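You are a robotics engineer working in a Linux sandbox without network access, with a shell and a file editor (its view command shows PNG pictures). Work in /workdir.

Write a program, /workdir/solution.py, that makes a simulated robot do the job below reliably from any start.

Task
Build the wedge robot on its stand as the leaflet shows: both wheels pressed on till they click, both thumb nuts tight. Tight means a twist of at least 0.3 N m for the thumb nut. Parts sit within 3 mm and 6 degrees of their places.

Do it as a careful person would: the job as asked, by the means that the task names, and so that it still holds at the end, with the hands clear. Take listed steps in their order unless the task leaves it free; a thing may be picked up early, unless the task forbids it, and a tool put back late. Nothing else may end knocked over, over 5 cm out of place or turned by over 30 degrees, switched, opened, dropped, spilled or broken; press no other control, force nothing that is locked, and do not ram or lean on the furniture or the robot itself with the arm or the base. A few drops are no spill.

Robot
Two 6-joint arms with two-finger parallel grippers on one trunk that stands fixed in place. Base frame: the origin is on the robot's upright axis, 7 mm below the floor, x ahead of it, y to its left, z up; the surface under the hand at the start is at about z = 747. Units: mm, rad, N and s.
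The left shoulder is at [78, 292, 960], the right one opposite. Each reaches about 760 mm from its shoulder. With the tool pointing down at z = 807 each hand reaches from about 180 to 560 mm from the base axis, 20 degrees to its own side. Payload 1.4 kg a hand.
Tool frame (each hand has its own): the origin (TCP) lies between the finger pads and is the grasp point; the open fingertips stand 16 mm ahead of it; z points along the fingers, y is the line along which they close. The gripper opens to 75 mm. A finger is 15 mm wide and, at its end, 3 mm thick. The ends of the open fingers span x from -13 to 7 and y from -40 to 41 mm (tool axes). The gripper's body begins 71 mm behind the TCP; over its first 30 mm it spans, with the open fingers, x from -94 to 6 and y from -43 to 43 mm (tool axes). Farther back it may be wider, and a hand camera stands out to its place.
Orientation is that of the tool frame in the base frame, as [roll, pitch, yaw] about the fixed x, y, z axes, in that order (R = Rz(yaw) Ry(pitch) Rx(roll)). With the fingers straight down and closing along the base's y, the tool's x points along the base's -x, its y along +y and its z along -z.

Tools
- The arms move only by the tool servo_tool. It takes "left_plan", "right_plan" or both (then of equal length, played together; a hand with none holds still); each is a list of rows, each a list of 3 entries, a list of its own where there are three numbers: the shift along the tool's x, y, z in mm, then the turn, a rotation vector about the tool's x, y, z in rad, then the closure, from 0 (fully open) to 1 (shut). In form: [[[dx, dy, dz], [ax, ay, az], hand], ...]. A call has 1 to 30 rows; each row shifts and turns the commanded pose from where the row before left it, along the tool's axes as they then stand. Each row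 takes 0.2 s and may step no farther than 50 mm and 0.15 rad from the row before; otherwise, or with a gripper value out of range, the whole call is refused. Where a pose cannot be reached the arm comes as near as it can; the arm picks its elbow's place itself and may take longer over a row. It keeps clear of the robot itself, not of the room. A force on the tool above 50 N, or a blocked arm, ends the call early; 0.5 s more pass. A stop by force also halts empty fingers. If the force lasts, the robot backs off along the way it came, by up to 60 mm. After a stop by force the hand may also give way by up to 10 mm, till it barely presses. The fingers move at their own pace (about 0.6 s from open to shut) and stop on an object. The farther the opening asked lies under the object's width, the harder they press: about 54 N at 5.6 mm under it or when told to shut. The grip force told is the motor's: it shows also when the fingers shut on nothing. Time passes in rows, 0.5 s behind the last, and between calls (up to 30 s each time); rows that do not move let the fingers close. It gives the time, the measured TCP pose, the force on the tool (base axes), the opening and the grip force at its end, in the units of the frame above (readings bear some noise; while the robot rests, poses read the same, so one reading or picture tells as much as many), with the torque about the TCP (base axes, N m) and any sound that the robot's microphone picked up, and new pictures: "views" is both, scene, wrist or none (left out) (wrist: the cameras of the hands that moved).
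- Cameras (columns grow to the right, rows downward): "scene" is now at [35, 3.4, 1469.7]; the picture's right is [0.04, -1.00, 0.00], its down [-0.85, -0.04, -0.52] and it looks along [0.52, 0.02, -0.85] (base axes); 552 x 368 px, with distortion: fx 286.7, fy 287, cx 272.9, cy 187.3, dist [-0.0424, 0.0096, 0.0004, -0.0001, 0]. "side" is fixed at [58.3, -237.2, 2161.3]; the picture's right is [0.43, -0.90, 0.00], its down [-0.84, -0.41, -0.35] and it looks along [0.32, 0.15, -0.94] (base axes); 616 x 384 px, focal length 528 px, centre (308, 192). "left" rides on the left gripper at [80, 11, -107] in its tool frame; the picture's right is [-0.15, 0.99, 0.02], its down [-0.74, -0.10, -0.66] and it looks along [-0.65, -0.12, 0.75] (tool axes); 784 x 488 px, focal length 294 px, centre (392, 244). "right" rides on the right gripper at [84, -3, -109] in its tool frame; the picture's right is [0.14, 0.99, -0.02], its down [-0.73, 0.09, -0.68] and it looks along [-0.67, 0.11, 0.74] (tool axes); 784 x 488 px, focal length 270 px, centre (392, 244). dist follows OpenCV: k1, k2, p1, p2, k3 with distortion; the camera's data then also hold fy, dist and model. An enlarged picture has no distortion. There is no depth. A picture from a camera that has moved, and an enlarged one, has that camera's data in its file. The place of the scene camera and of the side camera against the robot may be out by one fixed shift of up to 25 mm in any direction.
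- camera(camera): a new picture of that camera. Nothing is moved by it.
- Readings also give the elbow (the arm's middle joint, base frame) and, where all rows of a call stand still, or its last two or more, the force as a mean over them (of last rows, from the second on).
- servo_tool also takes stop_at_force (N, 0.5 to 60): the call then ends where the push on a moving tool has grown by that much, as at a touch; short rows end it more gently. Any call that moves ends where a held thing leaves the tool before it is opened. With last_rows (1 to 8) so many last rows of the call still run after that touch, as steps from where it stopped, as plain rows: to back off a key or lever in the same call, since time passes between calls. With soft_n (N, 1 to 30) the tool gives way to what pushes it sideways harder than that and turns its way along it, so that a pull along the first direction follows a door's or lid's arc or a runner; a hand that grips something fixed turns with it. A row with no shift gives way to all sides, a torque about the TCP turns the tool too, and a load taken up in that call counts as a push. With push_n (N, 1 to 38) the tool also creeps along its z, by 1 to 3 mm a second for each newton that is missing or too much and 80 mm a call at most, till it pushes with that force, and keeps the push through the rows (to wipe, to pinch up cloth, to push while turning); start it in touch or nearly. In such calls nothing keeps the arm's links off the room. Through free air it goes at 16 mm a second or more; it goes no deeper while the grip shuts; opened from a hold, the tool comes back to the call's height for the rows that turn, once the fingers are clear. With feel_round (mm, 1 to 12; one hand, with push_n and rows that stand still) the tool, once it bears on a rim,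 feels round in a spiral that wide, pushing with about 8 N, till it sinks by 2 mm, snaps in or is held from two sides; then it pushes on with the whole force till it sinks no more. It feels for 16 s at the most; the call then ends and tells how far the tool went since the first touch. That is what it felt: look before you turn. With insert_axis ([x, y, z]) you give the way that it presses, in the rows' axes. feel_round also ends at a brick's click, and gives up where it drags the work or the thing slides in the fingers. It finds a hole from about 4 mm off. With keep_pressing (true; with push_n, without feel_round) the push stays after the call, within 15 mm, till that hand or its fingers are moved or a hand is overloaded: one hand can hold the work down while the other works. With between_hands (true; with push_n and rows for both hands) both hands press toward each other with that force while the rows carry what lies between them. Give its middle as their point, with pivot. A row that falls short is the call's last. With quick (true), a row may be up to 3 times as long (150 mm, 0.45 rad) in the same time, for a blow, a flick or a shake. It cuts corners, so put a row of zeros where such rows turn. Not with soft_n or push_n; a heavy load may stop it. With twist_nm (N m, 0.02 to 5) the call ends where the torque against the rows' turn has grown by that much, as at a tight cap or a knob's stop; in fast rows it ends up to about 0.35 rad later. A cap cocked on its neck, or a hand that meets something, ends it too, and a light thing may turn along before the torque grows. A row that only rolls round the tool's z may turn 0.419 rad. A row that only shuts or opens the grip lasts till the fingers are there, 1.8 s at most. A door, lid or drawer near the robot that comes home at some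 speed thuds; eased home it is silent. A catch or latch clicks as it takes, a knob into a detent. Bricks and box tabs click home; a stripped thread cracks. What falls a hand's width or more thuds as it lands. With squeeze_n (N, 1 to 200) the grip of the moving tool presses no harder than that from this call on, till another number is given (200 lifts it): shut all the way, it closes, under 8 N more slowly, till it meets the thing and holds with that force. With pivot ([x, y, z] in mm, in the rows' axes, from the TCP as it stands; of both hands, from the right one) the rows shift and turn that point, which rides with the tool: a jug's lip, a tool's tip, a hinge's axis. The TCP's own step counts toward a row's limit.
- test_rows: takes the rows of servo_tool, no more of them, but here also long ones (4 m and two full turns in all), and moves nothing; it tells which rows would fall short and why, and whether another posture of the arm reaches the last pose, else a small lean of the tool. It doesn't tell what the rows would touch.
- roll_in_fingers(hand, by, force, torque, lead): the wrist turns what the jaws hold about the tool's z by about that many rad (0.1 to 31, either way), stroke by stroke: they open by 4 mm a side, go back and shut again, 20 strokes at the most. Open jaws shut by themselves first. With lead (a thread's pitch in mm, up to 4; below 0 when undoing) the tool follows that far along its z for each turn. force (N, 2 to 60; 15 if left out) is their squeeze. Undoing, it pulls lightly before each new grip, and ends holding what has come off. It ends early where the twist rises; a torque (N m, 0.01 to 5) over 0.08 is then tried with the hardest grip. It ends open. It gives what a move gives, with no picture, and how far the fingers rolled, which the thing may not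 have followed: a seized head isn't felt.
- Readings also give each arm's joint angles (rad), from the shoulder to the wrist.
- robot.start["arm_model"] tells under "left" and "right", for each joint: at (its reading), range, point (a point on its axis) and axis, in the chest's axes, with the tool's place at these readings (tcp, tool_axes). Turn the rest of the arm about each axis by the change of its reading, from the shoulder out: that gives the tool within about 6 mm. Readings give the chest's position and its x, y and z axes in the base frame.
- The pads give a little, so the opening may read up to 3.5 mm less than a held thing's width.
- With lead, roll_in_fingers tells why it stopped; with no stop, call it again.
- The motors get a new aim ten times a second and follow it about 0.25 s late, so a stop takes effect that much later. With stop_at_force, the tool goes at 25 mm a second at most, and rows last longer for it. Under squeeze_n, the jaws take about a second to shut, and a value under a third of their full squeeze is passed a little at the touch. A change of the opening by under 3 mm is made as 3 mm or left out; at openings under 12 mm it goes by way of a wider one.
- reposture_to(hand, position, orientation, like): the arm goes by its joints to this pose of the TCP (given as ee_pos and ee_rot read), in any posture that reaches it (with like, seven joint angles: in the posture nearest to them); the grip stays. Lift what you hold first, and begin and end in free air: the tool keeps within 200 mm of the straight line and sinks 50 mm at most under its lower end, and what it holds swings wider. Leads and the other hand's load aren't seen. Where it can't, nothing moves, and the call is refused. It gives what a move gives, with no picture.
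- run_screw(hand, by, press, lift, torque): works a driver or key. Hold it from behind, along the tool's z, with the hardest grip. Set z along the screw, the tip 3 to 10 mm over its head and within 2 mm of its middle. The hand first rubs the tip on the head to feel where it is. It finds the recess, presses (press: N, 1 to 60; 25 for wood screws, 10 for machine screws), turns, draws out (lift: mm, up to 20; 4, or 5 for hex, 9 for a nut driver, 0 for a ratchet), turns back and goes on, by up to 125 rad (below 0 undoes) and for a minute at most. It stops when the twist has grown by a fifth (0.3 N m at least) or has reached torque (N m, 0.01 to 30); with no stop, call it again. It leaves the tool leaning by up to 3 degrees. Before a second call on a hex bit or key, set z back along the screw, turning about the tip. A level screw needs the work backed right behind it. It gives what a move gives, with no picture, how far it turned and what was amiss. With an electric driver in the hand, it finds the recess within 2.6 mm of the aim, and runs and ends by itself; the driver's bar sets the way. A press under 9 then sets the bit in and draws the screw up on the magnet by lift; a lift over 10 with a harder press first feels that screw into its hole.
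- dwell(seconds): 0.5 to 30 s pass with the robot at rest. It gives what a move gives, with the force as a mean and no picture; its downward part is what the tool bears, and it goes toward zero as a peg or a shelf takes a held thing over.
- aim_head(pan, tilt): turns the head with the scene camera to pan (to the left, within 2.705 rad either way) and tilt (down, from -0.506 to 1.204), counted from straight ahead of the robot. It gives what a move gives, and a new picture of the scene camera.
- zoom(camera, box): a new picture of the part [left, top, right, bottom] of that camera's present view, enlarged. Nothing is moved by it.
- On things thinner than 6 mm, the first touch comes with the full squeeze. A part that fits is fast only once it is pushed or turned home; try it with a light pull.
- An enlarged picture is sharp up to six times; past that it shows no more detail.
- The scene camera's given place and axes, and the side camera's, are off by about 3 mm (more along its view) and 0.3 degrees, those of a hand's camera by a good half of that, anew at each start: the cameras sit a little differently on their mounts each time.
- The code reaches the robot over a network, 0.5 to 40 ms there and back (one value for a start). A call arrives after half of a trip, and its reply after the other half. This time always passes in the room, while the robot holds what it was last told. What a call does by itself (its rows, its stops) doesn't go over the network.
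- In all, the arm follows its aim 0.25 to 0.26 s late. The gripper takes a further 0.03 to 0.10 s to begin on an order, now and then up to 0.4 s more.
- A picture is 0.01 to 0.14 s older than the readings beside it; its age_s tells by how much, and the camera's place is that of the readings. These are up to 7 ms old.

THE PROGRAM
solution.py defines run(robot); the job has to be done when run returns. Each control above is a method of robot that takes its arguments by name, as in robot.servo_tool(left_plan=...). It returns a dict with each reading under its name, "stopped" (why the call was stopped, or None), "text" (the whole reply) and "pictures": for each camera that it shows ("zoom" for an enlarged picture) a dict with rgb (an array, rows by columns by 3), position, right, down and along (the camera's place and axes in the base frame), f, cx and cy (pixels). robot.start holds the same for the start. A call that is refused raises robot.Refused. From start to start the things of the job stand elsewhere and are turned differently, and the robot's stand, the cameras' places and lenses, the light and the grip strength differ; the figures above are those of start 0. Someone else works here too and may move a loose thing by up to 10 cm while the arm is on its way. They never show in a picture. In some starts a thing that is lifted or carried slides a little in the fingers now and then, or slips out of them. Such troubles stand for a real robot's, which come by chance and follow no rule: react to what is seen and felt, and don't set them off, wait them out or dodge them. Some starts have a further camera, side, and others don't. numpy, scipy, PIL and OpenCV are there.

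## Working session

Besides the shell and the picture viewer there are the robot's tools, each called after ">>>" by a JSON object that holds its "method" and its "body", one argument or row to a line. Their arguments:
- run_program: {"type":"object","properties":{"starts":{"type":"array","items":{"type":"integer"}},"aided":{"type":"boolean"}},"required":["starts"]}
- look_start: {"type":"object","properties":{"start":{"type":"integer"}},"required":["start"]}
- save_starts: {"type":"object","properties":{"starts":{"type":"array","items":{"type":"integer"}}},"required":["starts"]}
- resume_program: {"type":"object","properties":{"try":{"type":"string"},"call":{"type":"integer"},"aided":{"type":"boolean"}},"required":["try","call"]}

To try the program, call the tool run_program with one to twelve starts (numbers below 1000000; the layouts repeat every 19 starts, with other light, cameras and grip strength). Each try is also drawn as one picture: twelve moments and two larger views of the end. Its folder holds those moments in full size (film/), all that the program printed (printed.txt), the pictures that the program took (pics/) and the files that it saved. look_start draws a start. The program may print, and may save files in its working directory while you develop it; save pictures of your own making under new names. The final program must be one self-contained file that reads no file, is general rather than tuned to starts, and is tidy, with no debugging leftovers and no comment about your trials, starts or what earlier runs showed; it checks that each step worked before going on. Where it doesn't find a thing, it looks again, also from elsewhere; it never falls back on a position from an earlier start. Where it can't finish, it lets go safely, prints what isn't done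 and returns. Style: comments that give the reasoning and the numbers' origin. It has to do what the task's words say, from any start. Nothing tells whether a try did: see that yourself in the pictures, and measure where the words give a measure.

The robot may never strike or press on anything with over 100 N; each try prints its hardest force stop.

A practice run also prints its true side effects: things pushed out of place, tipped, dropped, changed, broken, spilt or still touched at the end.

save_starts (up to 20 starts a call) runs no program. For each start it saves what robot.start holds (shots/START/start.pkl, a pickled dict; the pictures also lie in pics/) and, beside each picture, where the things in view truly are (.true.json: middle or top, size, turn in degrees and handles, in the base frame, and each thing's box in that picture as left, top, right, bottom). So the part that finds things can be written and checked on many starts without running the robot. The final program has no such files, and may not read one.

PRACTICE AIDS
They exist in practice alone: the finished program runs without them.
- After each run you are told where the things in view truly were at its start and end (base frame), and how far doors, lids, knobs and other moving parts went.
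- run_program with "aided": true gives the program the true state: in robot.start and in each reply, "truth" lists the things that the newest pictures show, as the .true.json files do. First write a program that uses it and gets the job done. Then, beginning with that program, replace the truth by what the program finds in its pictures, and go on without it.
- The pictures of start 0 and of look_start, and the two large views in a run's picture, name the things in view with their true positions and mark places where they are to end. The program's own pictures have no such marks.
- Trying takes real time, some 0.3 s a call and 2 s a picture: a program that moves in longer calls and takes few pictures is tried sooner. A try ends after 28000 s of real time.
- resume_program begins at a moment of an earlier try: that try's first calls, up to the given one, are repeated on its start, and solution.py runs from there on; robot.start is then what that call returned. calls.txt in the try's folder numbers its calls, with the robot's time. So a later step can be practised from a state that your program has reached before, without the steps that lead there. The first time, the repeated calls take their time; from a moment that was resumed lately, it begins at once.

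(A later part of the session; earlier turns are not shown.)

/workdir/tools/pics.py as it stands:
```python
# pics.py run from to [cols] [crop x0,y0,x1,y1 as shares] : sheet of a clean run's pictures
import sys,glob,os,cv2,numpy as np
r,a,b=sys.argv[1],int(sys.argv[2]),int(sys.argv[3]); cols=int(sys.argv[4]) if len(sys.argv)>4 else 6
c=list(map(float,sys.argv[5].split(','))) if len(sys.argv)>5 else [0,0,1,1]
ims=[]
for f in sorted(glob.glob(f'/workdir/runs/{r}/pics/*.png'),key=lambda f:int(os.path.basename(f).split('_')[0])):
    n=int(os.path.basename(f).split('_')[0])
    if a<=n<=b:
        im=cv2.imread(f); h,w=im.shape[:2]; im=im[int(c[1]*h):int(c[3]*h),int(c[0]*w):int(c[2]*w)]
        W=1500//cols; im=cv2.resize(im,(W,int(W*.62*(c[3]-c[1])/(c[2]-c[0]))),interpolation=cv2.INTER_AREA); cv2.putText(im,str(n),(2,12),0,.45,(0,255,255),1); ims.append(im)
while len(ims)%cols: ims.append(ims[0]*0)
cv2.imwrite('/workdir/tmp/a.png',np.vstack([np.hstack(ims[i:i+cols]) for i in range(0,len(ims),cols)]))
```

>>> {"method": "run_program", "body": {
  "starts": [500,501,502,503,504,505,506,507,508,509,510,511]
}}

```text
start 500: the program ran to its end; ended at 1995 s after 882 calls; force stops 0; side effects: none; picture: runs/049_start500/film.png
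truly, at the start (base frame, mm): gear motor middle [462.0, 126.0, 768.0], turned -93.0 degrees; gear motor middle [467.0, -124.0, 768.0], turned 28.0 degrees; battery pack middle [455.0, 318.0, 768.0], turned 23.0 degrees; radio receiver middle [372.0, 44.0, 767.0], turned 61.0 degrees; front ramp middle [581.0, 283.0, 773.0], turned -36.0 degrees; top plate middle [605.0, -300.0, 768.0], turned -18.0 degrees; robot wheel middle [367.0, 199.0, 780.0], turned 78.0 degrees; robot wheel middle [396.0, -196.0, 780.0], turned -101.0 degrees; thumb nut middle [383.0, -147.0, 765.0], turned -116.0 degrees; thumb nut middle [362.0, -295.0, 765.0], turned 29.0 degrees; robot chassis middle [478.0, -1.0, 797.0], turned -85.0 degrees; wedge work board middle [469.0, -2.0, 766.0], turned -85.0 degrees
truly, at the end (base frame, mm): gear motor middle [505.0, 50.0, 791.0], turned 6.0 degrees; gear motor middle [513.0, -48.0, 791.0], turned -167.0 degrees; battery pack middle [461.0, 18.0, 790.0], turned -85.0 degrees; radio receiver middle [466.0, -40.0, 789.0], turned -85.0 degrees; front ramp middle [394.0, -8.0, 788.0], turned -85.0 degrees; top plate middle [478.0, -1.0, 813.0], turned 95.0 degrees; robot wheel middle [503.0, 76.0, 791.0], turned 4.0 degrees; robot wheel middle [515.0, -74.0, 791.0], turned 5.0 degrees; thumb nut middle [419.0, -6.0, 814.0], turned -143.0 degrees; thumb nut middle [537.0, 3.0, 814.0], turned 8.0 degrees
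the wheel does not find its seat
The wedge robot is built.

start 501: the program ran to its end; ended at 1586 s after 755 calls; force stops 0; side effects: none; picture: runs/049_start501/film.png
truly, at the start (base frame, mm): gear motor middle [357.0, 122.0, 766.0], turned -136.0 degrees; gear motor middle [331.0, -194.0, 766.0], turned -161.0 degrees; battery pack middle [230.0, 143.0, 766.0], turned 77.0 degrees; radio receiver middle [295.0, 276.0, 765.0], turned -19.0 degrees; front ramp middle [481.0, 167.0, 771.0], turned -109.0 degrees; top plate middle [402.0, -376.0, 766.0], turned -92.0 degrees; robot wheel middle [288.0, 131.0, 778.0], turned 77.0 degrees; robot wheel middle [232.0, -234.0, 778.0], turned -102.0 degrees; thumb nut middle [211.0, -307.0, 763.0], turned 46.0 degrees; thumb nut middle [233.0, -54.0, 763.0], turned -40.0 degrees; robot chassis middle [357.0, -39.0, 794.0], turned -97.0 degrees; wedge work board middle [347.0, -38.0, 764.0], turned -97.0 degrees
truly, at the end (base frame, mm): gear motor middle [393.0, 7.0, 788.0], turned -4.0 degrees; gear motor middle [382.0, -90.0, 788.0], turned 178.0 degrees; battery pack middle [344.0, -16.0, 788.0], turned 84.0 degrees; radio receiver middle [337.0, -74.0, 787.0], turned -96.0 degrees; front ramp middle [274.0, -29.0, 786.0], turned -96.0 degrees; top plate middle [356.0, -38.0, 810.0], turned 84.0 degrees; robot wheel middle [395.0, 33.0, 788.0], turned -6.0 degrees; robot wheel middle [381.0, -116.0, 788.0], turned -4.0 degrees; thumb nut middle [415.0, -45.0, 811.0], turned 175.0 degrees; thumb nut middle [298.0, -32.0, 811.0], turned 75.0 degrees
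The wedge robot is built.

start 502: the program ran to its end; ended at 1991 s after 922 calls; force stops 0; side effects: none; picture: runs/049_start502/film.png
truly, at the start (base frame, mm): gear motor middle [359.0, 44.0, 757.0], turned 24.0 degrees; gear motor middle [315.0, -196.0, 757.0], turned -116.0 degrees; battery pack middle [228.0, -10.0, 756.0], turned 127.0 degrees; radio receiver middle [397.0, 177.0, 755.0], turned 165.0 degrees; front ramp middle [506.0, 10.0, 761.0], turned -94.0 degrees; top plate middle [454.0, -254.0, 756.0], turned -16.0 degrees; robot wheel middle [290.0, 100.0, 768.0], turned 86.0 degrees; robot wheel middle [245.0, -247.0, 768.0], turned 173.0 degrees; thumb nut middle [250.0, -319.0, 753.0], turned 132.0 degrees; thumb nut middle [187.0, -370.0, 753.0], turned 3.0 degrees; robot chassis middle [363.0, -73.0, 785.0], turned -97.0 degrees; wedge work board middle [354.0, -72.0, 755.0], turned -97.0 degrees; wedge robot leaflet middle [693.0, -88.0, 871.0], turned -86.0 degrees
truly, at the end (base frame, mm): gear motor middle [399.0, -27.0, 779.0], turned -7.0 degrees; gear motor middle [387.0, -124.0, 779.0], turned -177.0 degrees; battery pack middle [349.0, -50.0, 779.0], turned 83.0 degrees; radio receiver middle [342.0, -107.0, 778.0], turned 83.0 degrees; front ramp middle [279.0, -62.0, 776.0], turned -97.0 degrees; top plate middle [361.0, -71.0, 801.0], turned 83.0 degrees; robot wheel middle [401.0, -1.0, 779.0], turned 174.0 degrees; robot wheel middle [384.0, -150.0, 779.0], turned 173.0 degrees; thumb nut middle [303.0, -65.0, 802.0], turned -105.0 degrees; thumb nut middle [420.0, -79.0, 802.0], turned 39.0 degrees
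the nut does not find its seat
the nut does not find its seat
The wedge robot is built.

start 503: the program ran to its end; ended at 2015 s after 1004 calls; force stops 0; side effects: none; picture: runs/049_start503/film.png
truly, at the start (base frame, mm): gear motor middle [397.0, 171.0, 755.0], turned 172.0 degrees; gear motor middle [495.0, -101.0, 755.0], turned -89.0 degrees; battery pack middle [270.0, 273.0, 754.0], turned -177.0 degrees; radio receiver middle [407.0, 321.0, 753.0], turned -166.0 degrees; front ramp middle [489.0, 243.0, 760.0], turned -78.0 degrees; top plate middle [600.0, -307.0, 754.0], turned -68.0 degrees; robot wheel middle [319.0, 184.0, 767.0], turned 130.0 degrees; robot wheel middle [398.0, -175.0, 767.0], turned -153.0 degrees; thumb nut middle [303.0, -72.0, 746.0], turned 51.0 degrees; thumb nut middle [364.0, -147.0, 751.0], turned 115.0 degrees; robot chassis middle [465.0, 20.0, 784.0], turned -76.0 degrees; wedge work board middle [456.0, 17.0, 753.0], turned -76.0 degrees
truly, at the end (base frame, mm): gear motor middle [483.0, 79.0, 778.0], turned 5.0 degrees; gear motor middle [508.0, -21.0, 778.0], turned -164.0 degrees; battery pack middle [443.0, 38.0, 778.0], turned -76.0 degrees; radio receiver middle [458.0, -21.0, 777.0], turned 104.0 degrees; front ramp middle [379.0, 0.0, 775.0], turned -76.0 degrees; top plate middle [464.0, 21.0, 801.0], turned 104.0 degrees; robot wheel middle [516.0, -47.0, 778.0], turned -164.0 degrees; robot wheel middle [476.0, 105.0, 778.0], turned -165.0 degrees; thumb nut middle [404.0, 6.0, 802.0], turned -57.0 degrees; thumb nut middle [523.0, 36.0, 802.0], turned 55.0 degrees
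the right arm was stopped: stopped in row 5 (right hand): the held thing left the tool; the commanded pose is now the measured one
The wedge robot is built.

start 504: the program ran to its end; ended at 1154 s after 470 calls; force stops 0; side effects: none; picture: runs/049_start504/film.png
truly, at the start (base frame, mm): gear motor middle [417.0, 190.0, 769.0], turned -13.0 degrees; gear motor middle [400.0, -130.0, 769.0], turned -63.0 degrees; battery pack middle [309.0, 161.0, 768.0], turned -47.0 degrees; radio receiver middle [232.0, 54.0, 763.0], turned 171.0 degrees; front ramp middle [512.0, 286.0, 774.0], turned 68.0 degrees; top plate middle [445.0, -301.0, 768.0], turned 66.0 degrees; robot wheel middle [327.0, 212.0, 781.0], turned -81.0 degrees; robot wheel middle [297.0, -160.0, 781.0], turned 120.0 degrees; thumb nut middle [245.0, -357.0, 757.0], turned -160.0 degrees; thumb nut middle [289.0, -32.0, 765.0], turned -118.0 degrees; robot chassis middle [413.0, 28.0, 798.0], turned -94.0 degrees; wedge work board middle [403.0, 29.0, 767.0], turned -94.0 degrees
truly, at the end (base frame, mm): gear motor middle [449.0, 77.0, 792.0], turned -6.0 degrees; gear motor middle [443.0, -25.0, 792.0], turned 175.0 degrees; battery pack middle [351.0, 141.0, 773.0], turned -20.0 degrees; radio receiver middle [394.0, -10.0, 791.0], turned -94.0 degrees; front ramp middle [512.0, 286.0, 774.0], turned 68.0 degrees; top plate middle [445.0, -301.0, 768.0], turned 66.0 degrees; robot wheel middle [451.0, 104.0, 792.0], turned -4.0 degrees; robot wheel middle [441.0, -52.0, 792.0], turned -4.0 degrees; thumb nut middle [245.0, -357.0, 757.0], turned -160.0 degrees; thumb nut middle [289.0, -32.0, 765.0], turned -118.0 degrees
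the left arm was stopped: stopped in row 9 (left hand): the held thing left the tool; the commanded pose is now the measured one
the battery could not be picked up
the battery could not be picked up
the battery could not be picked up
the battery could not be picked up
the battery could not be picked up
the battery could not be picked up
the battery could not be picked up
the battery could not be picked up
Not done: battery, ramp, plate, nut, nut.

start 505: the program ran to its end; ended at 1596 s after 790 calls; force stops 0; side effects: none; picture: runs/049_start505/film.png
truly, at the start (base frame, mm): gear motor middle [486.0, 46.0, 761.0], turned -38.0 degrees; gear motor middle [457.0, -267.0, 761.0], turned -72.0 degrees; battery pack middle [351.0, -70.0, 761.0], turned -180.0 degrees; radio receiver middle [322.0, -346.0, 760.0], turned -92.0 degrees; front ramp middle [594.0, 184.0, 766.0], turned 109.0 degrees; top plate middle [578.0, -341.0, 761.0], turned 8.0 degrees; robot wheel middle [389.0, 79.0, 774.0], turned 76.0 degrees; robot wheel middle [377.0, -288.0, 774.0], turned 6.0 degrees; thumb nut middle [316.0, -140.0, 758.0], turned 116.0 degrees; thumb nut middle [483.0, 253.0, 758.0], turned 108.0 degrees; robot chassis middle [482.0, -91.0, 791.0], turned -90.0 degrees; wedge work board middle [472.0, -91.0, 759.0], turned -90.0 degrees
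truly, at the end (base frame, mm): gear motor middle [520.0, -36.0, 785.0], turned 40.0 degrees; gear motor middle [520.0, -140.0, 785.0], turned -124.0 degrees; battery pack middle [470.0, -66.0, 784.0], turned -90.0 degrees; radio receiver middle [470.0, -128.0, 784.0], turned 90.0 degrees; front ramp middle [399.0, -88.0, 782.0], turned -90.0 degrees; top plate middle [486.0, -87.0, 808.0], turned 90.0 degrees; robot wheel middle [520.0, -8.0, 785.0], turned 0.0 degrees; robot wheel middle [520.0, -167.0, 785.0], turned 1.0 degrees; thumb nut middle [424.0, -88.0, 809.0], turned -80.0 degrees; thumb nut middle [549.0, -87.0, 809.0], turned -52.0 degrees
The wedge robot is built.

start 506: the program ran to its end; ended at 1915 s after 924 calls; force stops 0; side effects: none; picture: runs/049_start506/film.png
truly, at the start (base frame, mm): gear motor middle [369.0, 196.0, 760.0], turned -102.0 degrees; gear motor middle [383.0, -119.0, 760.0], turned -57.0 degrees; battery pack middle [287.0, 256.0, 760.0], turned 146.0 degrees; radio receiver middle [238.0, 63.0, 759.0], turned -58.0 degrees; front ramp middle [449.0, 258.0, 765.0], turned 87.0 degrees; top plate middle [529.0, -279.0, 760.0], turned 130.0 degrees; robot wheel middle [275.0, 202.0, 772.0], turned -113.0 degrees; robot wheel middle [327.0, -175.0, 772.0], turned 118.0 degrees; thumb nut middle [432.0, -96.0, 757.0], turned 1.0 degrees; thumb nut middle [282.0, -214.0, 757.0], turned 150.0 degrees; robot chassis middle [395.0, 30.0, 788.0], turned -83.0 degrees; wedge work board middle [386.0, 29.0, 758.0], turned -83.0 degrees; wedge robot leaflet middle [690.0, 96.0, 874.0], turned -70.0 degrees
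truly, at the end (base frame, mm): gear motor middle [421.0, 84.0, 782.0], turned 16.0 degrees; gear motor middle [433.0, -12.0, 782.0], turned -149.0 degrees; battery pack middle [378.0, 50.0, 782.0], turned -84.0 degrees; radio receiver middle [385.0, -6.0, 781.0], turned -83.0 degrees; front ramp middle [314.0, 22.0, 780.0], turned -83.0 degrees; top plate middle [396.0, 33.0, 804.0], turned -83.0 degrees; robot wheel middle [418.0, 110.0, 782.0], turned -173.0 degrees; robot wheel middle [436.0, -38.0, 782.0], turned 7.0 degrees; thumb nut middle [453.0, 39.0, 805.0], turned -117.0 degrees; thumb nut middle [338.0, 25.0, 805.0], turned 111.0 degrees
the wheel sits badly in the fingers
the left arm was stopped: stopped in row 5 (left hand): the held thing left the tool; the commanded pose is now the measured one
The wedge robot is built.

start 507: the program ran to its end; ended at 1684 s after 791 calls; force stops 0; side effects: none; picture: runs/049_start507/film.png
truly, at the start (base frame, mm): gear motor middle [370.0, 251.0, 752.0], turned 34.0 degrees; gear motor middle [448.0, -76.0, 752.0], turned -83.0 degrees; battery pack middle [321.0, 47.0, 752.0], turned -99.0 degrees; radio receiver middle [293.0, 360.0, 751.0], turned -132.0 degrees; front ramp middle [496.0, 346.0, 757.0], turned -108.0 degrees; top plate middle [597.0, -184.0, 752.0], turned 61.0 degrees; robot wheel middle [297.0, 254.0, 764.0], turned 97.0 degrees; robot wheel middle [369.0, -93.0, 764.0], turned -87.0 degrees; thumb nut middle [460.0, -266.0, 749.0], turned -128.0 degrees; thumb nut middle [354.0, -35.0, 749.0], turned 97.0 degrees; robot chassis middle [432.0, 95.0, 781.0], turned -79.0 degrees; wedge work board middle [423.0, 93.0, 750.0], turned -79.0 degrees
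truly, at the end (base frame, mm): gear motor middle [454.0, 150.0, 775.0], turned 10.0 degrees; gear motor middle [473.0, 51.0, 775.0], turned -163.0 degrees; battery pack middle [412.0, 112.0, 775.0], turned -79.0 degrees; radio receiver middle [423.0, 55.0, 774.0], turned 101.0 degrees; front ramp middle [348.0, 79.0, 772.0], turned -79.0 degrees; top plate middle [432.0, 95.0, 798.0], turned 101.0 degrees; robot wheel middle [449.0, 176.0, 775.0], turned 11.0 degrees; robot wheel middle [477.0, 25.0, 775.0], turned 10.0 degrees; thumb nut middle [491.0, 106.0, 798.0], turned 25.0 degrees; thumb nut middle [372.0, 83.0, 798.0], turned -61.0 degrees
the left arm was stopped: stopped in row 6 (left hand): the held thing left the tool; the commanded pose is now the measured one
The wedge robot is built.

start 508: the program ran to its end; ended at 2006 s after 1001 calls; force stops 0; side effects: none; picture: runs/049_start508/film.png
truly, at the start (base frame, mm): gear motor middle [367.0, 102.0, 751.0], turned 119.0 degrees; gear motor middle [546.0, -138.0, 751.0], turned -90.0 degrees; battery pack middle [333.0, 177.0, 751.0], turned 123.0 degrees; radio receiver middle [446.0, -151.0, 750.0], turned -178.0 degrees; front ramp middle [435.0, 177.0, 756.0], turned 145.0 degrees; top plate middle [736.0, -227.0, 751.0], turned -70.0 degrees; robot wheel middle [288.0, 101.0, 763.0], turned 115.0 degrees; robot wheel middle [483.0, -233.0, 763.0], turned -150.0 degrees; thumb nut middle [484.0, -285.0, 748.0], turned -19.0 degrees; thumb nut middle [335.0, 11.0, 748.0], turned -69.0 degrees; robot chassis middle [473.0, -15.0, 781.0], turned -60.0 degrees; wedge work board middle [464.0, -20.0, 749.0], turned -60.0 degrees
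truly, at the end (base frame, mm): gear motor middle [526.0, -42.0, 774.0], turned -165.0 degrees; gear motor middle [475.0, 45.0, 774.0], turned 22.0 degrees; battery pack middle [448.0, -4.0, 774.0], turned 120.0 degrees; radio receiver middle [478.0, -56.0, 773.0], turned -60.0 degrees; front ramp middle [397.0, -58.0, 771.0], turned -60.0 degrees; top plate middle [472.0, -14.0, 797.0], turned -60.0 degrees; robot wheel middle [539.0, -65.0, 774.0], turned -150.0 degrees; robot wheel middle [461.0, 69.0, 774.0], turned 30.0 degrees; thumb nut middle [524.0, 15.0, 798.0], turned 152.0 degrees; thumb nut middle [419.0, -46.0, 798.0], turned -96.0 degrees
the plate is not seen in the hand; it is set down as it was gripped
The wedge robot is built.

start 509: the program ran to its end; ended at 1287 s after 517 calls; force stops 0; side effects: none; picture: runs/049_start509/film.png
truly, at the start (base frame, mm): gear motor middle [331.0, 118.0, 756.0], turned -49.0 degrees; gear motor middle [328.0, -148.0, 756.0], turned -174.0 degrees; battery pack middle [225.0, 43.0, 756.0], turned -53.0 degrees; radio receiver middle [263.0, -322.0, 755.0], turned 160.0 degrees; front ramp middle [420.0, 194.0, 761.0], turned -84.0 degrees; top plate middle [473.0, -311.0, 756.0], turned 155.0 degrees; robot wheel middle [246.0, 175.0, 768.0], turned 90.0 degrees; robot wheel middle [240.0, -194.0, 768.0], turned -93.0 degrees; thumb nut middle [199.0, -335.0, 753.0], turned -19.0 degrees; thumb nut middle [236.0, 281.0, 753.0], turned 115.0 degrees; robot chassis middle [340.0, -5.0, 785.0], turned -90.0 degrees; wedge work board middle [330.0, -5.0, 754.0], turned -90.0 degrees; wedge robot leaflet middle [658.0, -83.0, 870.0], turned -90.0 degrees
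truly, at the end (base frame, mm): gear motor middle [372.0, 43.0, 779.0], turned -4.0 degrees; gear motor middle [371.0, -56.0, 779.0], turned 179.0 degrees; battery pack middle [225.0, 43.0, 756.0], turned -53.0 degrees; radio receiver middle [324.0, -43.0, 778.0], turned 89.0 degrees; front ramp middle [420.0, 194.0, 761.0], turned -84.0 degrees; top plate middle [473.0, -311.0, 756.0], turned 155.0 degrees; robot wheel middle [373.0, 69.0, 779.0], turned -1.0 degrees; robot wheel middle [371.0, -83.0, 779.0], turned -1.0 degrees; thumb nut middle [199.0, -335.0, 753.0], turned -19.0 degrees; thumb nut middle [236.0, 281.0, 753.0], turned 115.0 degrees
the battery could not be picked up
the battery could not be picked up
the battery could not be picked up
the battery could not be picked up
the battery could not be picked up
the battery could not be picked up
the battery could not be picked up
the battery could not be picked up
the battery could not be picked up
Not done: battery, ramp, plate, nut, nut.

start 510: the program ran to its end; ended at 1603 s after 768 calls; force stops 0; side effects: none; picture: runs/049_start510/film.png
truly, at the start (base frame, mm): gear motor middle [338.0, 80.0, 763.0], turned -117.0 degrees; gear motor middle [369.0, -224.0, 763.0], turned 7.0 degrees; battery pack middle [233.0, -10.0, 762.0], turned 136.0 degrees; radio receiver middle [379.0, 266.0, 761.0], turned -102.0 degrees; front ramp middle [430.0, 138.0, 768.0], turned -151.0 degrees; top plate middle [471.0, -329.0, 762.0], turned -99.0 degrees; robot wheel middle [274.0, 119.0, 775.0], turned -86.0 degrees; robot wheel middle [292.0, -272.0, 775.0], turned -177.0 degrees; thumb nut middle [226.0, -85.0, 760.0], turned -100.0 degrees; thumb nut middle [254.0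, -408.0, 760.0], turned 55.0 degrees; robot chassis middle [382.0, -73.0, 792.0], turned -87.0 degrees; wedge work board middle [372.0, -74.0, 761.0], turned -87.0 degrees
truly, at the end (base frame, mm): gear motor middle [411.0, -20.0, 786.0], turned 6.0 degrees; gear motor middle [418.0, -121.0, 786.0], turned -172.0 degrees; battery pack middle [365.0, -53.0, 786.0], turned -86.0 degrees; radio receiver middle [369.0, -112.0, 785.0], turned 94.0 degrees; front ramp middle [296.0, -78.0, 783.0], turned -86.0 degrees; top plate middle [381.0, -72.0, 809.0], turned -86.0 degrees; robot wheel middle [409.0, 7.0, 786.0], turned -176.0 degrees; robot wheel middle [420.0, -148.0, 786.0], turned 6.0 degrees; thumb nut middle [321.0, -77.0, 810.0], turned 136.0 degrees; thumb nut middle [442.0, -69.0, 810.0], turned -123.0 degrees
the right arm was stopped: stopped in row 6 (right hand): the held thing left the tool; the commanded pose is now the measured one
The wedge robot is built.

start 511: the program ran to its end; ended at 1562 s after 732 calls; force stops 0; side effects: none; picture: runs/049_start511/film.png
truly, at the start (base frame, mm): gear motor middle [358.0, 17.0, 765.0], turned -12.0 degrees; gear motor middle [342.0, -251.0, 765.0], turned -154.0 degrees; battery pack middle [223.0, 199.0, 765.0], turned 28.0 degrees; radio receiver middle [372.0, 106.0, 764.0], turned 55.0 degrees; front ramp middle [407.0, 189.0, 770.0], turned 1.0 degrees; top plate middle [402.0, -412.0, 765.0], turned -56.0 degrees; robot wheel middle [274.0, 84.0, 777.0], turned 174.0 degrees; robot wheel middle [239.0, -304.0, 777.0], turned 180.0 degrees; thumb nut middle [233.0, -78.0, 762.0], turned 89.0 degrees; thumb nut middle [240.0, -232.0, 762.0], turned -163.0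 degrees; robot chassis middle [354.0, -110.0, 794.0], turned -95.0 degrees; wedge work board middle [345.0, -109.0, 764.0], turned -95.0 degrees; wedge robot leaflet middle [664.0, -158.0, 879.0], turned -90.0 degrees
truly, at the end (base frame, mm): gear motor middle [390.0, -63.0, 788.0], turned -4.0 degrees; gear motor middle [382.0, -160.0, 788.0], turned 177.0 degrees; battery pack middle [342.0, -87.0, 787.0], turned -95.0 degrees; radio receiver middle [336.0, -144.0, 786.0], turned 85.0 degrees; front ramp middle [272.0, -101.0, 785.0], turned -95.0 degrees; top plate middle [354.0, -108.0, 810.0], turned 85.0 degrees; robot wheel middle [392.0, -37.0, 788.0], turned -4.0 degrees; robot wheel middle [379.0, -186.0, 788.0], turned 175.0 degrees; thumb nut middle [413.0, -114.0, 811.0], turned 78.0 degrees; thumb nut middle [296.0, -103.0, 811.0], turned 111.0 degrees
The wedge robot is built.
```

```bash
cd /workdir; cmp solution.py tmp/clean_049.py; ls runs/049_start509/pics | grep png | tail -110 | cut -d_ -f1 | tr '\n' ' '; python3 tools/pics.py 049_start509 335 385 5
```

```text
296 306 308 314 316 320 322 326 328 330 340 342 344 346 348 350 353 355 357 359 361 362 367 369 372 374 376 378 380 382 384 386 387 393 395 397 399 401 403 406 408 410 413 414 420 422 425 427 429 431 433 435 437 439 440 445 448 450 452 454 456 458 460 462 464 465 471 473 475 477 479 481 483 486 488 491 492 498 500 502 505 507 509 511 513 515 517 518 523 525 528 530 532 534 536 538 540 542 543 548 551 553 555 557 559 561 563 565 567 568 
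```

View /workdir/tmp/a.png

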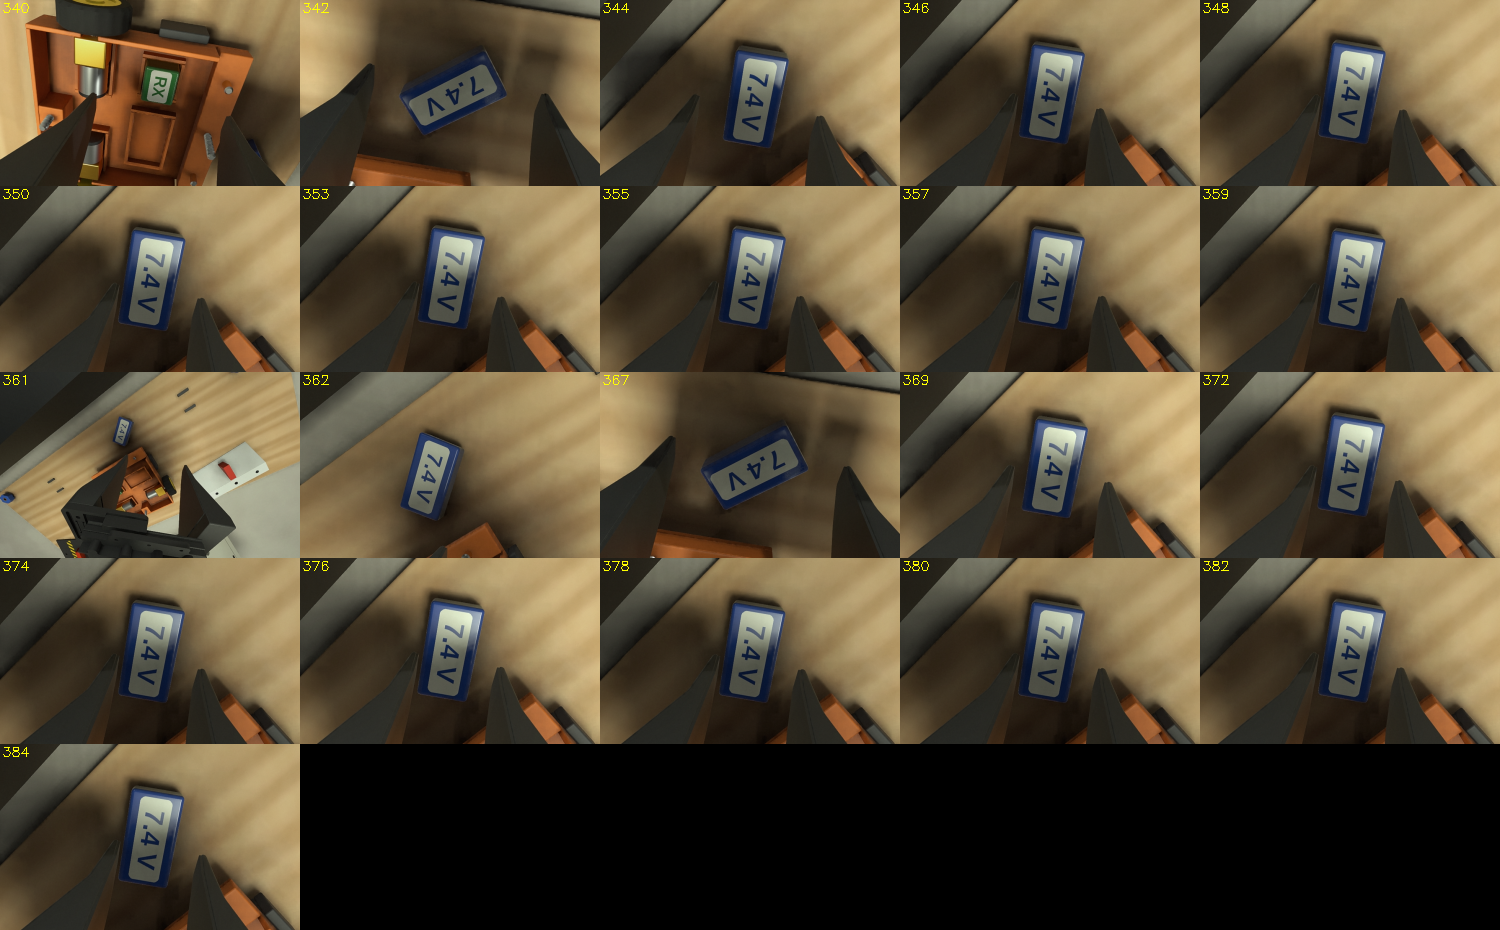

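```bash
cd /workdir && cat src/j_route.py src/h_bench.py; python3 tools/pics.py 049_start504 325 395 5
```

```text
# -------------------------------------------------------- choosing grips

class Move:
    """One carry: the part's pose at both ends, among those that look alike, and how it is held."""

    def __init__(self, arm, grip, start, goal, last):
        self.arm, self.grip, self.last = arm, grip, last
        (_, self.start, self.opening), self.goal = start, goal[1]
        self.cost = start[0] + goal[0] + grip.cost


class Router:
    """Finds a grip that fits both where a part lies and at its seat, else a place to set it down and grip anew."""

    def __init__(self, bench, finder):
        self.bench, self.finder = bench, finder
        self.failed = []

    def dislike(self, arm, tool, room):
        """The cost of a tool's pose: near a joint's end, closing aslant, or much like one that has failed."""
        failures = sum(other is arm and angle_of(inv(T) @ tool) < .35 and norm((T - tool)[:3, 3]) < 30
                       for other, T in self.failed)
        return .3 / room + 8 * tool[2, 1] ** 2 + 2.5 * failures

    def holds(self, part, T, spares=(22, 10), grips=None):
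        """For each arm and grip that can hold the part at T: the cost, the part's pose and the fingers' opening."""
        bench, best = self.bench, {}
        # A part that seems to lie in the board shows only how far the heights are out.
        sunk = max(0, -bench.over_ground(apply(T, part.shape.corners)))
        for t, grip in product([np.eye(4)], grips) if grips else product(part.kind.turns, part.kind.grips):
            tool = T @ t @ grip.T
            if tool[2, 2] > -.6:
                continue
            rooms = {arm: room for arm in bench.rig.arms
                     if (room := min(arm.room(tool), arm.room(shift(0, 0, 25) @ tool))) > .03}
            for spare in spares if rooms else ():
                opening = min(OPENING, grip.width + spare)
                crowding = bench.crowding(shift(0, 0, sunk) @ tool, opening, part)
                if crowding is None:
                    continue
                for arm, room in rooms.items():
                    cost = crowding + (spares[0] - spare) / 8 + self.dislike(arm, tool, room)
                    if cost < best.get((arm, grip), [np.inf])[0]:
                        best[arm, grip] = cost, T @ t, opening
                if crowding < 1.5:
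                    break
        return best

    def odd_holds(self, part):
        """Where no grip fits a part as it lies, it is taken askew or higher up; the closing pads mostly right it."""
        up = max(np.vstack([part.T[:3, :3].T, -part.T[:3, :3].T]), key=lambda axis: axis[2])
        leans = [share * rot_log(between(up, EZ)) for share in (0, .5, 1)]
        leans += [leans[2] + angle * unit(np.cross(part.middle - arm.foot, EZ))
                  for angle in (.15, -.15, .3, -.3) for arm in self.bench.rig.arms]
        for lift, lean in product((0, 5), leans + [angle * EZ for angle in (.3, -.3)]):
            if holds := self.holds(part, shift(0, 0, lift) @ about(part.middle, lean) @ part.T, (22, 10, 5)):
                return holds
        return {}

    @staticmethod
    def link(starts, goals, last=False):
        moves = [Move(*key, start, goals[key], last) for key, start in starts.items() if key in goals]
        return min(moves, key=lambda move: move.cost, default=None)

    def free_spot(self, part, arm, distance):
        """A bare place on the board with room round it, at about this distance from an arm."""
        bench, reach = self.bench, part.shape.reach
        spots = apply(bench.board, corners_of(range(-330, 331, 15), range(-110, 111, 15), [0]))
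        crowd = np.min([norm((spots - apply(T, shape.middle))[:, :2], axis=1) - shape.reach
                        for shape, T in bench.things(part)], axis=0) - reach
        # Wheels and ramp will stand out from the chassis.
        crowd = np.minimum(crowd, norm((spots - apply(bench.place, (0, -25, 0)))[:, :2], axis=1) - 140 - reach)
        bare = np.array([self.finder.bare_round(spot) for spot in spots]) - .8 * reach
        merit = sum(weight * np.minimum(room, 70) + 10 * np.minimum(room - 5, 0)
                    for weight, room in ((1, crowd), (.5, bare)))
        out = norm((spots - arm.foot)[:, :2], axis=1)
        merit += np.minimum(spots[:, 0] - 330, 0) - .4 * np.abs(out - distance) + 30 * np.minimum(550 - out, 0)
        for _, tool in self.failed:
            merit -= 40 * (norm((spots - tool[:3, 3])[:, :2], axis=1) < 40)
        return spots[merit.argmax()]

    def stops(self, part, rests, distances=(360,)):
        spots = [self.free_spot(part, *choice) for choice in product(self.bench.rig.arms, distances)]
        poses = [part.kind.lying(spot, yaw, rest) for spot in spots for rest in rests
                 for yaw in part.kind.yaws(rest, 30)]
        return [holds for T in poses if self.bench.clearance(apply(T, part.shape.at), part)[0] > 5
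                and (holds := self.holds(part, T, [22]))]

    def next_move(self, part, goals):
        """The first carry of the cheapest way to one of these holds; each setting down counts 4."""
        starts = self.holds(part, part.T)
        direct = self.link(starts, goals, True)
        starts = starts or self.odd_holds(part)
        if not starts or not goals:
            part.certain = False
            raise Trouble(f'there is no room to grip the {part.kind.name}')
        ways = [(direct.cost, direct)] if direct else []
        if direct and direct.cost < min(cost + grip.cost for (_, grip), (cost, *_) in goals.items()) + 6:
            return direct
        usual = part.kind.rests[:1]
        for choices in ((usual,), (usual, (300, 440, 520)), (part.kind.rests, (330, 450))):
            stops = self.stops(part, *choices)
            costs = np.array([[4 + move.cost if (move := self.link(here, there)) else np.inf
                               for there in stops + [goals]] for here in stops]).reshape(-1, len(stops) + 1)
            onward = costs[:, -1]
            for _ in range(3):
                onward = (costs + np.r_[onward, 0]).min(1)
            ways += [(move.cost + cost, move) for stop, cost in zip(stops, onward)
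                     if cost < np.inf and (move := self.link(starts, stop))]
            if ways:
                return min(ways, key=lambda way: way[0])[1]
        raise Trouble(f'no chain of grips brings the {part.kind.name} to its seat')

# ------------------------------------------------- the bench and the ways

# Half the board's length and width.
BOARD = np.array([390, 165])


def block(xs, ys, zs):
    s = Shape()
    s.solid(corners_of(xs, ys, zs), 0)
    return s.finish()


class Bench:
    """What is known to stand where, and the ways that keep clear of it."""

    def __init__(self, rig, scale, place):
        self.rig, self.scale, self.place = rig, scale, place
        self.kinds = kit(scale)
        self.chassis = self.assembly = chassis_shape(scale)
        self.parts = []
        # The board is 780 x 330 x 9 and carries the chassis 20 above it, 10 behind its middle.
        self.board = place @ shift(0, -10 * scale, -20 * scale)
        self.board_z = self.board[2, 3]
        self.table_z = self.board_z - 9 * scale
        self.fixtures = [(block(*scale * np.array([(-390, 390), (-165, 165), (-60, 0)])), self.board),
                         (block(*scale * np.array([(-78, 78), (-46, -9), (-60, 8)])), place)]
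        # The plate that carries the arms, with 8 mm to spare.
        self.shelf = block((-200, 168), (-408, 408), (0, 901))

    def things(self, *but):
        """Shapes and poses of the chassis and of all parts that are not in a hand."""
        but += tuple(arm.held for arm in self.rig.arms)
        return [(self.chassis, self.place)] + [(p.shape, p.T) for p in self.parts if p not in but]

    def loose(self, *but):
        return self.things(*but, *(part for part in self.parts if part.done))[1:]

    def mark(self, part, seat, done=False):
        """Note how far a part is mounted. Those that are done count to the chassis, and help to find it in pictures."""
        part.seat, part.done = seat, done
        whole = Shape(self.chassis.step)
        whole.include(self.chassis, np.eye(4))
        for other in self.parts:
            if other.done and other.kind.name != 'nut':
                other.T = self.place @ other.seat
            if other.done:
                # The ramp's nose droops till the plate lies on it, so its edges don't count.
                whole.include(other.shape, inv(self.place) @ other.T, other.kind.name != 'ramp')
        self.assembly = whole.finish()

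    def move_chassis(self, T):
        for part in self.parts:
            if part.seat is not None:
                part.T = T @ inv(self.place) @ part.T
        self.place = T

    def ground_at(self, point):
        """The height of what a part there lies on and, at the board's edge, the axis that it may tip about."""
        local = apply(inv(self.board), point)[:2]
        beyond = np.abs(local) - self.scale * BOARD
        outward = self.board[:3, beyond.argmax()] * np.sign(local[beyond.argmax()])
        brink = np.cross(EZ, outward) if abs(beyond.max()) < 25 else None
        return (self.board_z if beyond.max() < 0 else self.table_z), brink

    def clearance(self, points, *but):
        """The least distance of these points to the chassis and the parts, and to what lies under them."""
        least = 30.
        for shape, T in self.things(*but):
            near = points[norm(points - apply(T, shape.middle), axis=1) < shape.reach + least]
            if len(near):
                least = min(least, shape.gap(apply(inv(T), near)).min())
        return min(least, self.shelf.gap(points).min()), self.over_ground(points)

    def over_ground(self, points):
        gaps = [shape.gap(apply(inv(T), points)).min() for shape, T in self.fixtures]
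        return min(*gaps, points[:, 2].min() - self.table_z)

    def behind(self, points):
        """How far these points reach into the space behind the board, where the leaflet leans."""
        local = apply(inv(self.board), points)
        return max(0, (local[:, 1] - 165 * self.scale - .3 * local[:, 2]).max())

    def outline(self, arm):
        points = hand_points(round(arm.width))
        if arm.held:
            points = np.vstack([points, apply(arm.hold, arm.held.shape.corners)])
        return points

    def raised(self, arm, T):
        """The pose over T at which the hand and its load pass over everything on the bench."""
        points = self.outline(arm)
        # The plate's handle ends 49 mm over the chassis's foot; the arm may trail by 15.
        top = max([self.place[2, 3] + 49] + [apply(at, shape.corners)[:, 2].max() for shape, at in self.loose()])
        T = shift(0, 0, max(0, top + 16 - apply(T, points)[:, 2].min())) @ T
        for _ in range(40):
            outward = unit((T[:3, 3] - arm.foot) * (1, 1, 0))
            if min(self.shelf.gap(apply(T, points)).min(), arm.off_shelf(T)) < 6:
                T = shift(0, 0, 5) @ T
            elif arm.angles(T)[2] < .3:
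                T = shift(*(-3 * outward)) @ T
            else:
                break
        return T

    def travel(self, arm, goal, **options):
        """Up, across by the joints, and down to the goal."""
        here = arm.true_from(arm.aim)
        a, b = self.raised(arm, here), self.raised(arm, goal)
        qa, qb = arm.angles(a), arm.angles(b)
        count = int(max(np.abs(qb - qa).max() / .12, norm(b[:3, 3] - a[:3, 3]) / 35)) + 1
        across = []
        for share in np.arange(1, count + 1) / count:
            T = arm.tool_at(qa + share * (qb - qa))
            T[2, 3] = a[2, 3] + share * (b[2, 3] - a[2, 3])
            across.append(self.raised(arm, T))
        return arm.follow(straight(here, a, 20) + [a] + across + [b] + straight(b, goal, 15) + [goal], **options)

    @staticmethod
    def parked(arm):
        return norm(arm.tool[:3, 3] - park_pose(arm)[:3, 3]) < 50

    def park(self, *but):
        for arm in self.rig.arms:
            if arm not in but and not self.parked(arm):
                self.travel(arm, park_pose(arm))

    def crowding(self, T, opening, *but):
        """How tight it is round the hand at this pose; None where it doesn't fit."""
        points = apply(T, hand_points(round(opening)))
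        things, ground = self.clearance(points, *but)
        if things < .5 or ground < 1.5:
            return None
        return 6 / (things + 1) + self.behind(points) / 10

    def visit(self, part, least=45):
        """Bring a free hand to where its camera has a close view of a part, each time from a new side."""
        options, untold = [], len(part.kind.flips) > 1 and not part.certain
        corners = apply(inv(self.place) @ part.T, part.shape.corners)
        # Places that the camera sees well, in the tool's frame: ahead of the fingers, then farther and aside.
        spots = [(-25, 0, 45), (-25, 0, 75), (0, 0, 120), (0, 70, 120), (0, -70, 120), (0, 100, 170), (0, -100, 170)]
        for arm, yaw, lean, spot in product(self.rig.arms, range(0, 360, 20), (-15, 0, 15, 30), spots):
            R = rz(yaw * DEG) @ TOOL_DOWN @ rotv([0, -lean * DEG, 0])
            T = pose(R, part.middle - R @ spot)
            points = apply(T, hand_points(OPENING))
            if spot[2] >= least and not arm.held and arm.room(T) > .06 and min(self.clearance(points)) > 12:
                eye = (T @ arm.mount)[:3, 3]
                look = unit(eye - part.middle)
                merit = min([.4] + [norm(look - earlier) for earlier in part.looks]) - norm(spot) / 250
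                merit -= self.chassis.hides(corners, apply(inv(self.place), eye)).mean()
                # A face that has yet to be told is best seen squarely, all else from above.
                merit += abs(look @ part.T[:3, :3] @ part.kind.out) if untold else look[2] / 3
                options.append((merit - .02 / arm.room(T) - self.behind(points) / 100, arm, T, look))
        if not options:
            raise Trouble(f'no hand gets a view of the {part.kind.name}')
        _, arm, T, look = max(options, key=lambda option: option[0])
        part.looks.append(look)
        self.park(arm)
        arm.closure = 0.
        self.travel(arm, T)
        return arm
```

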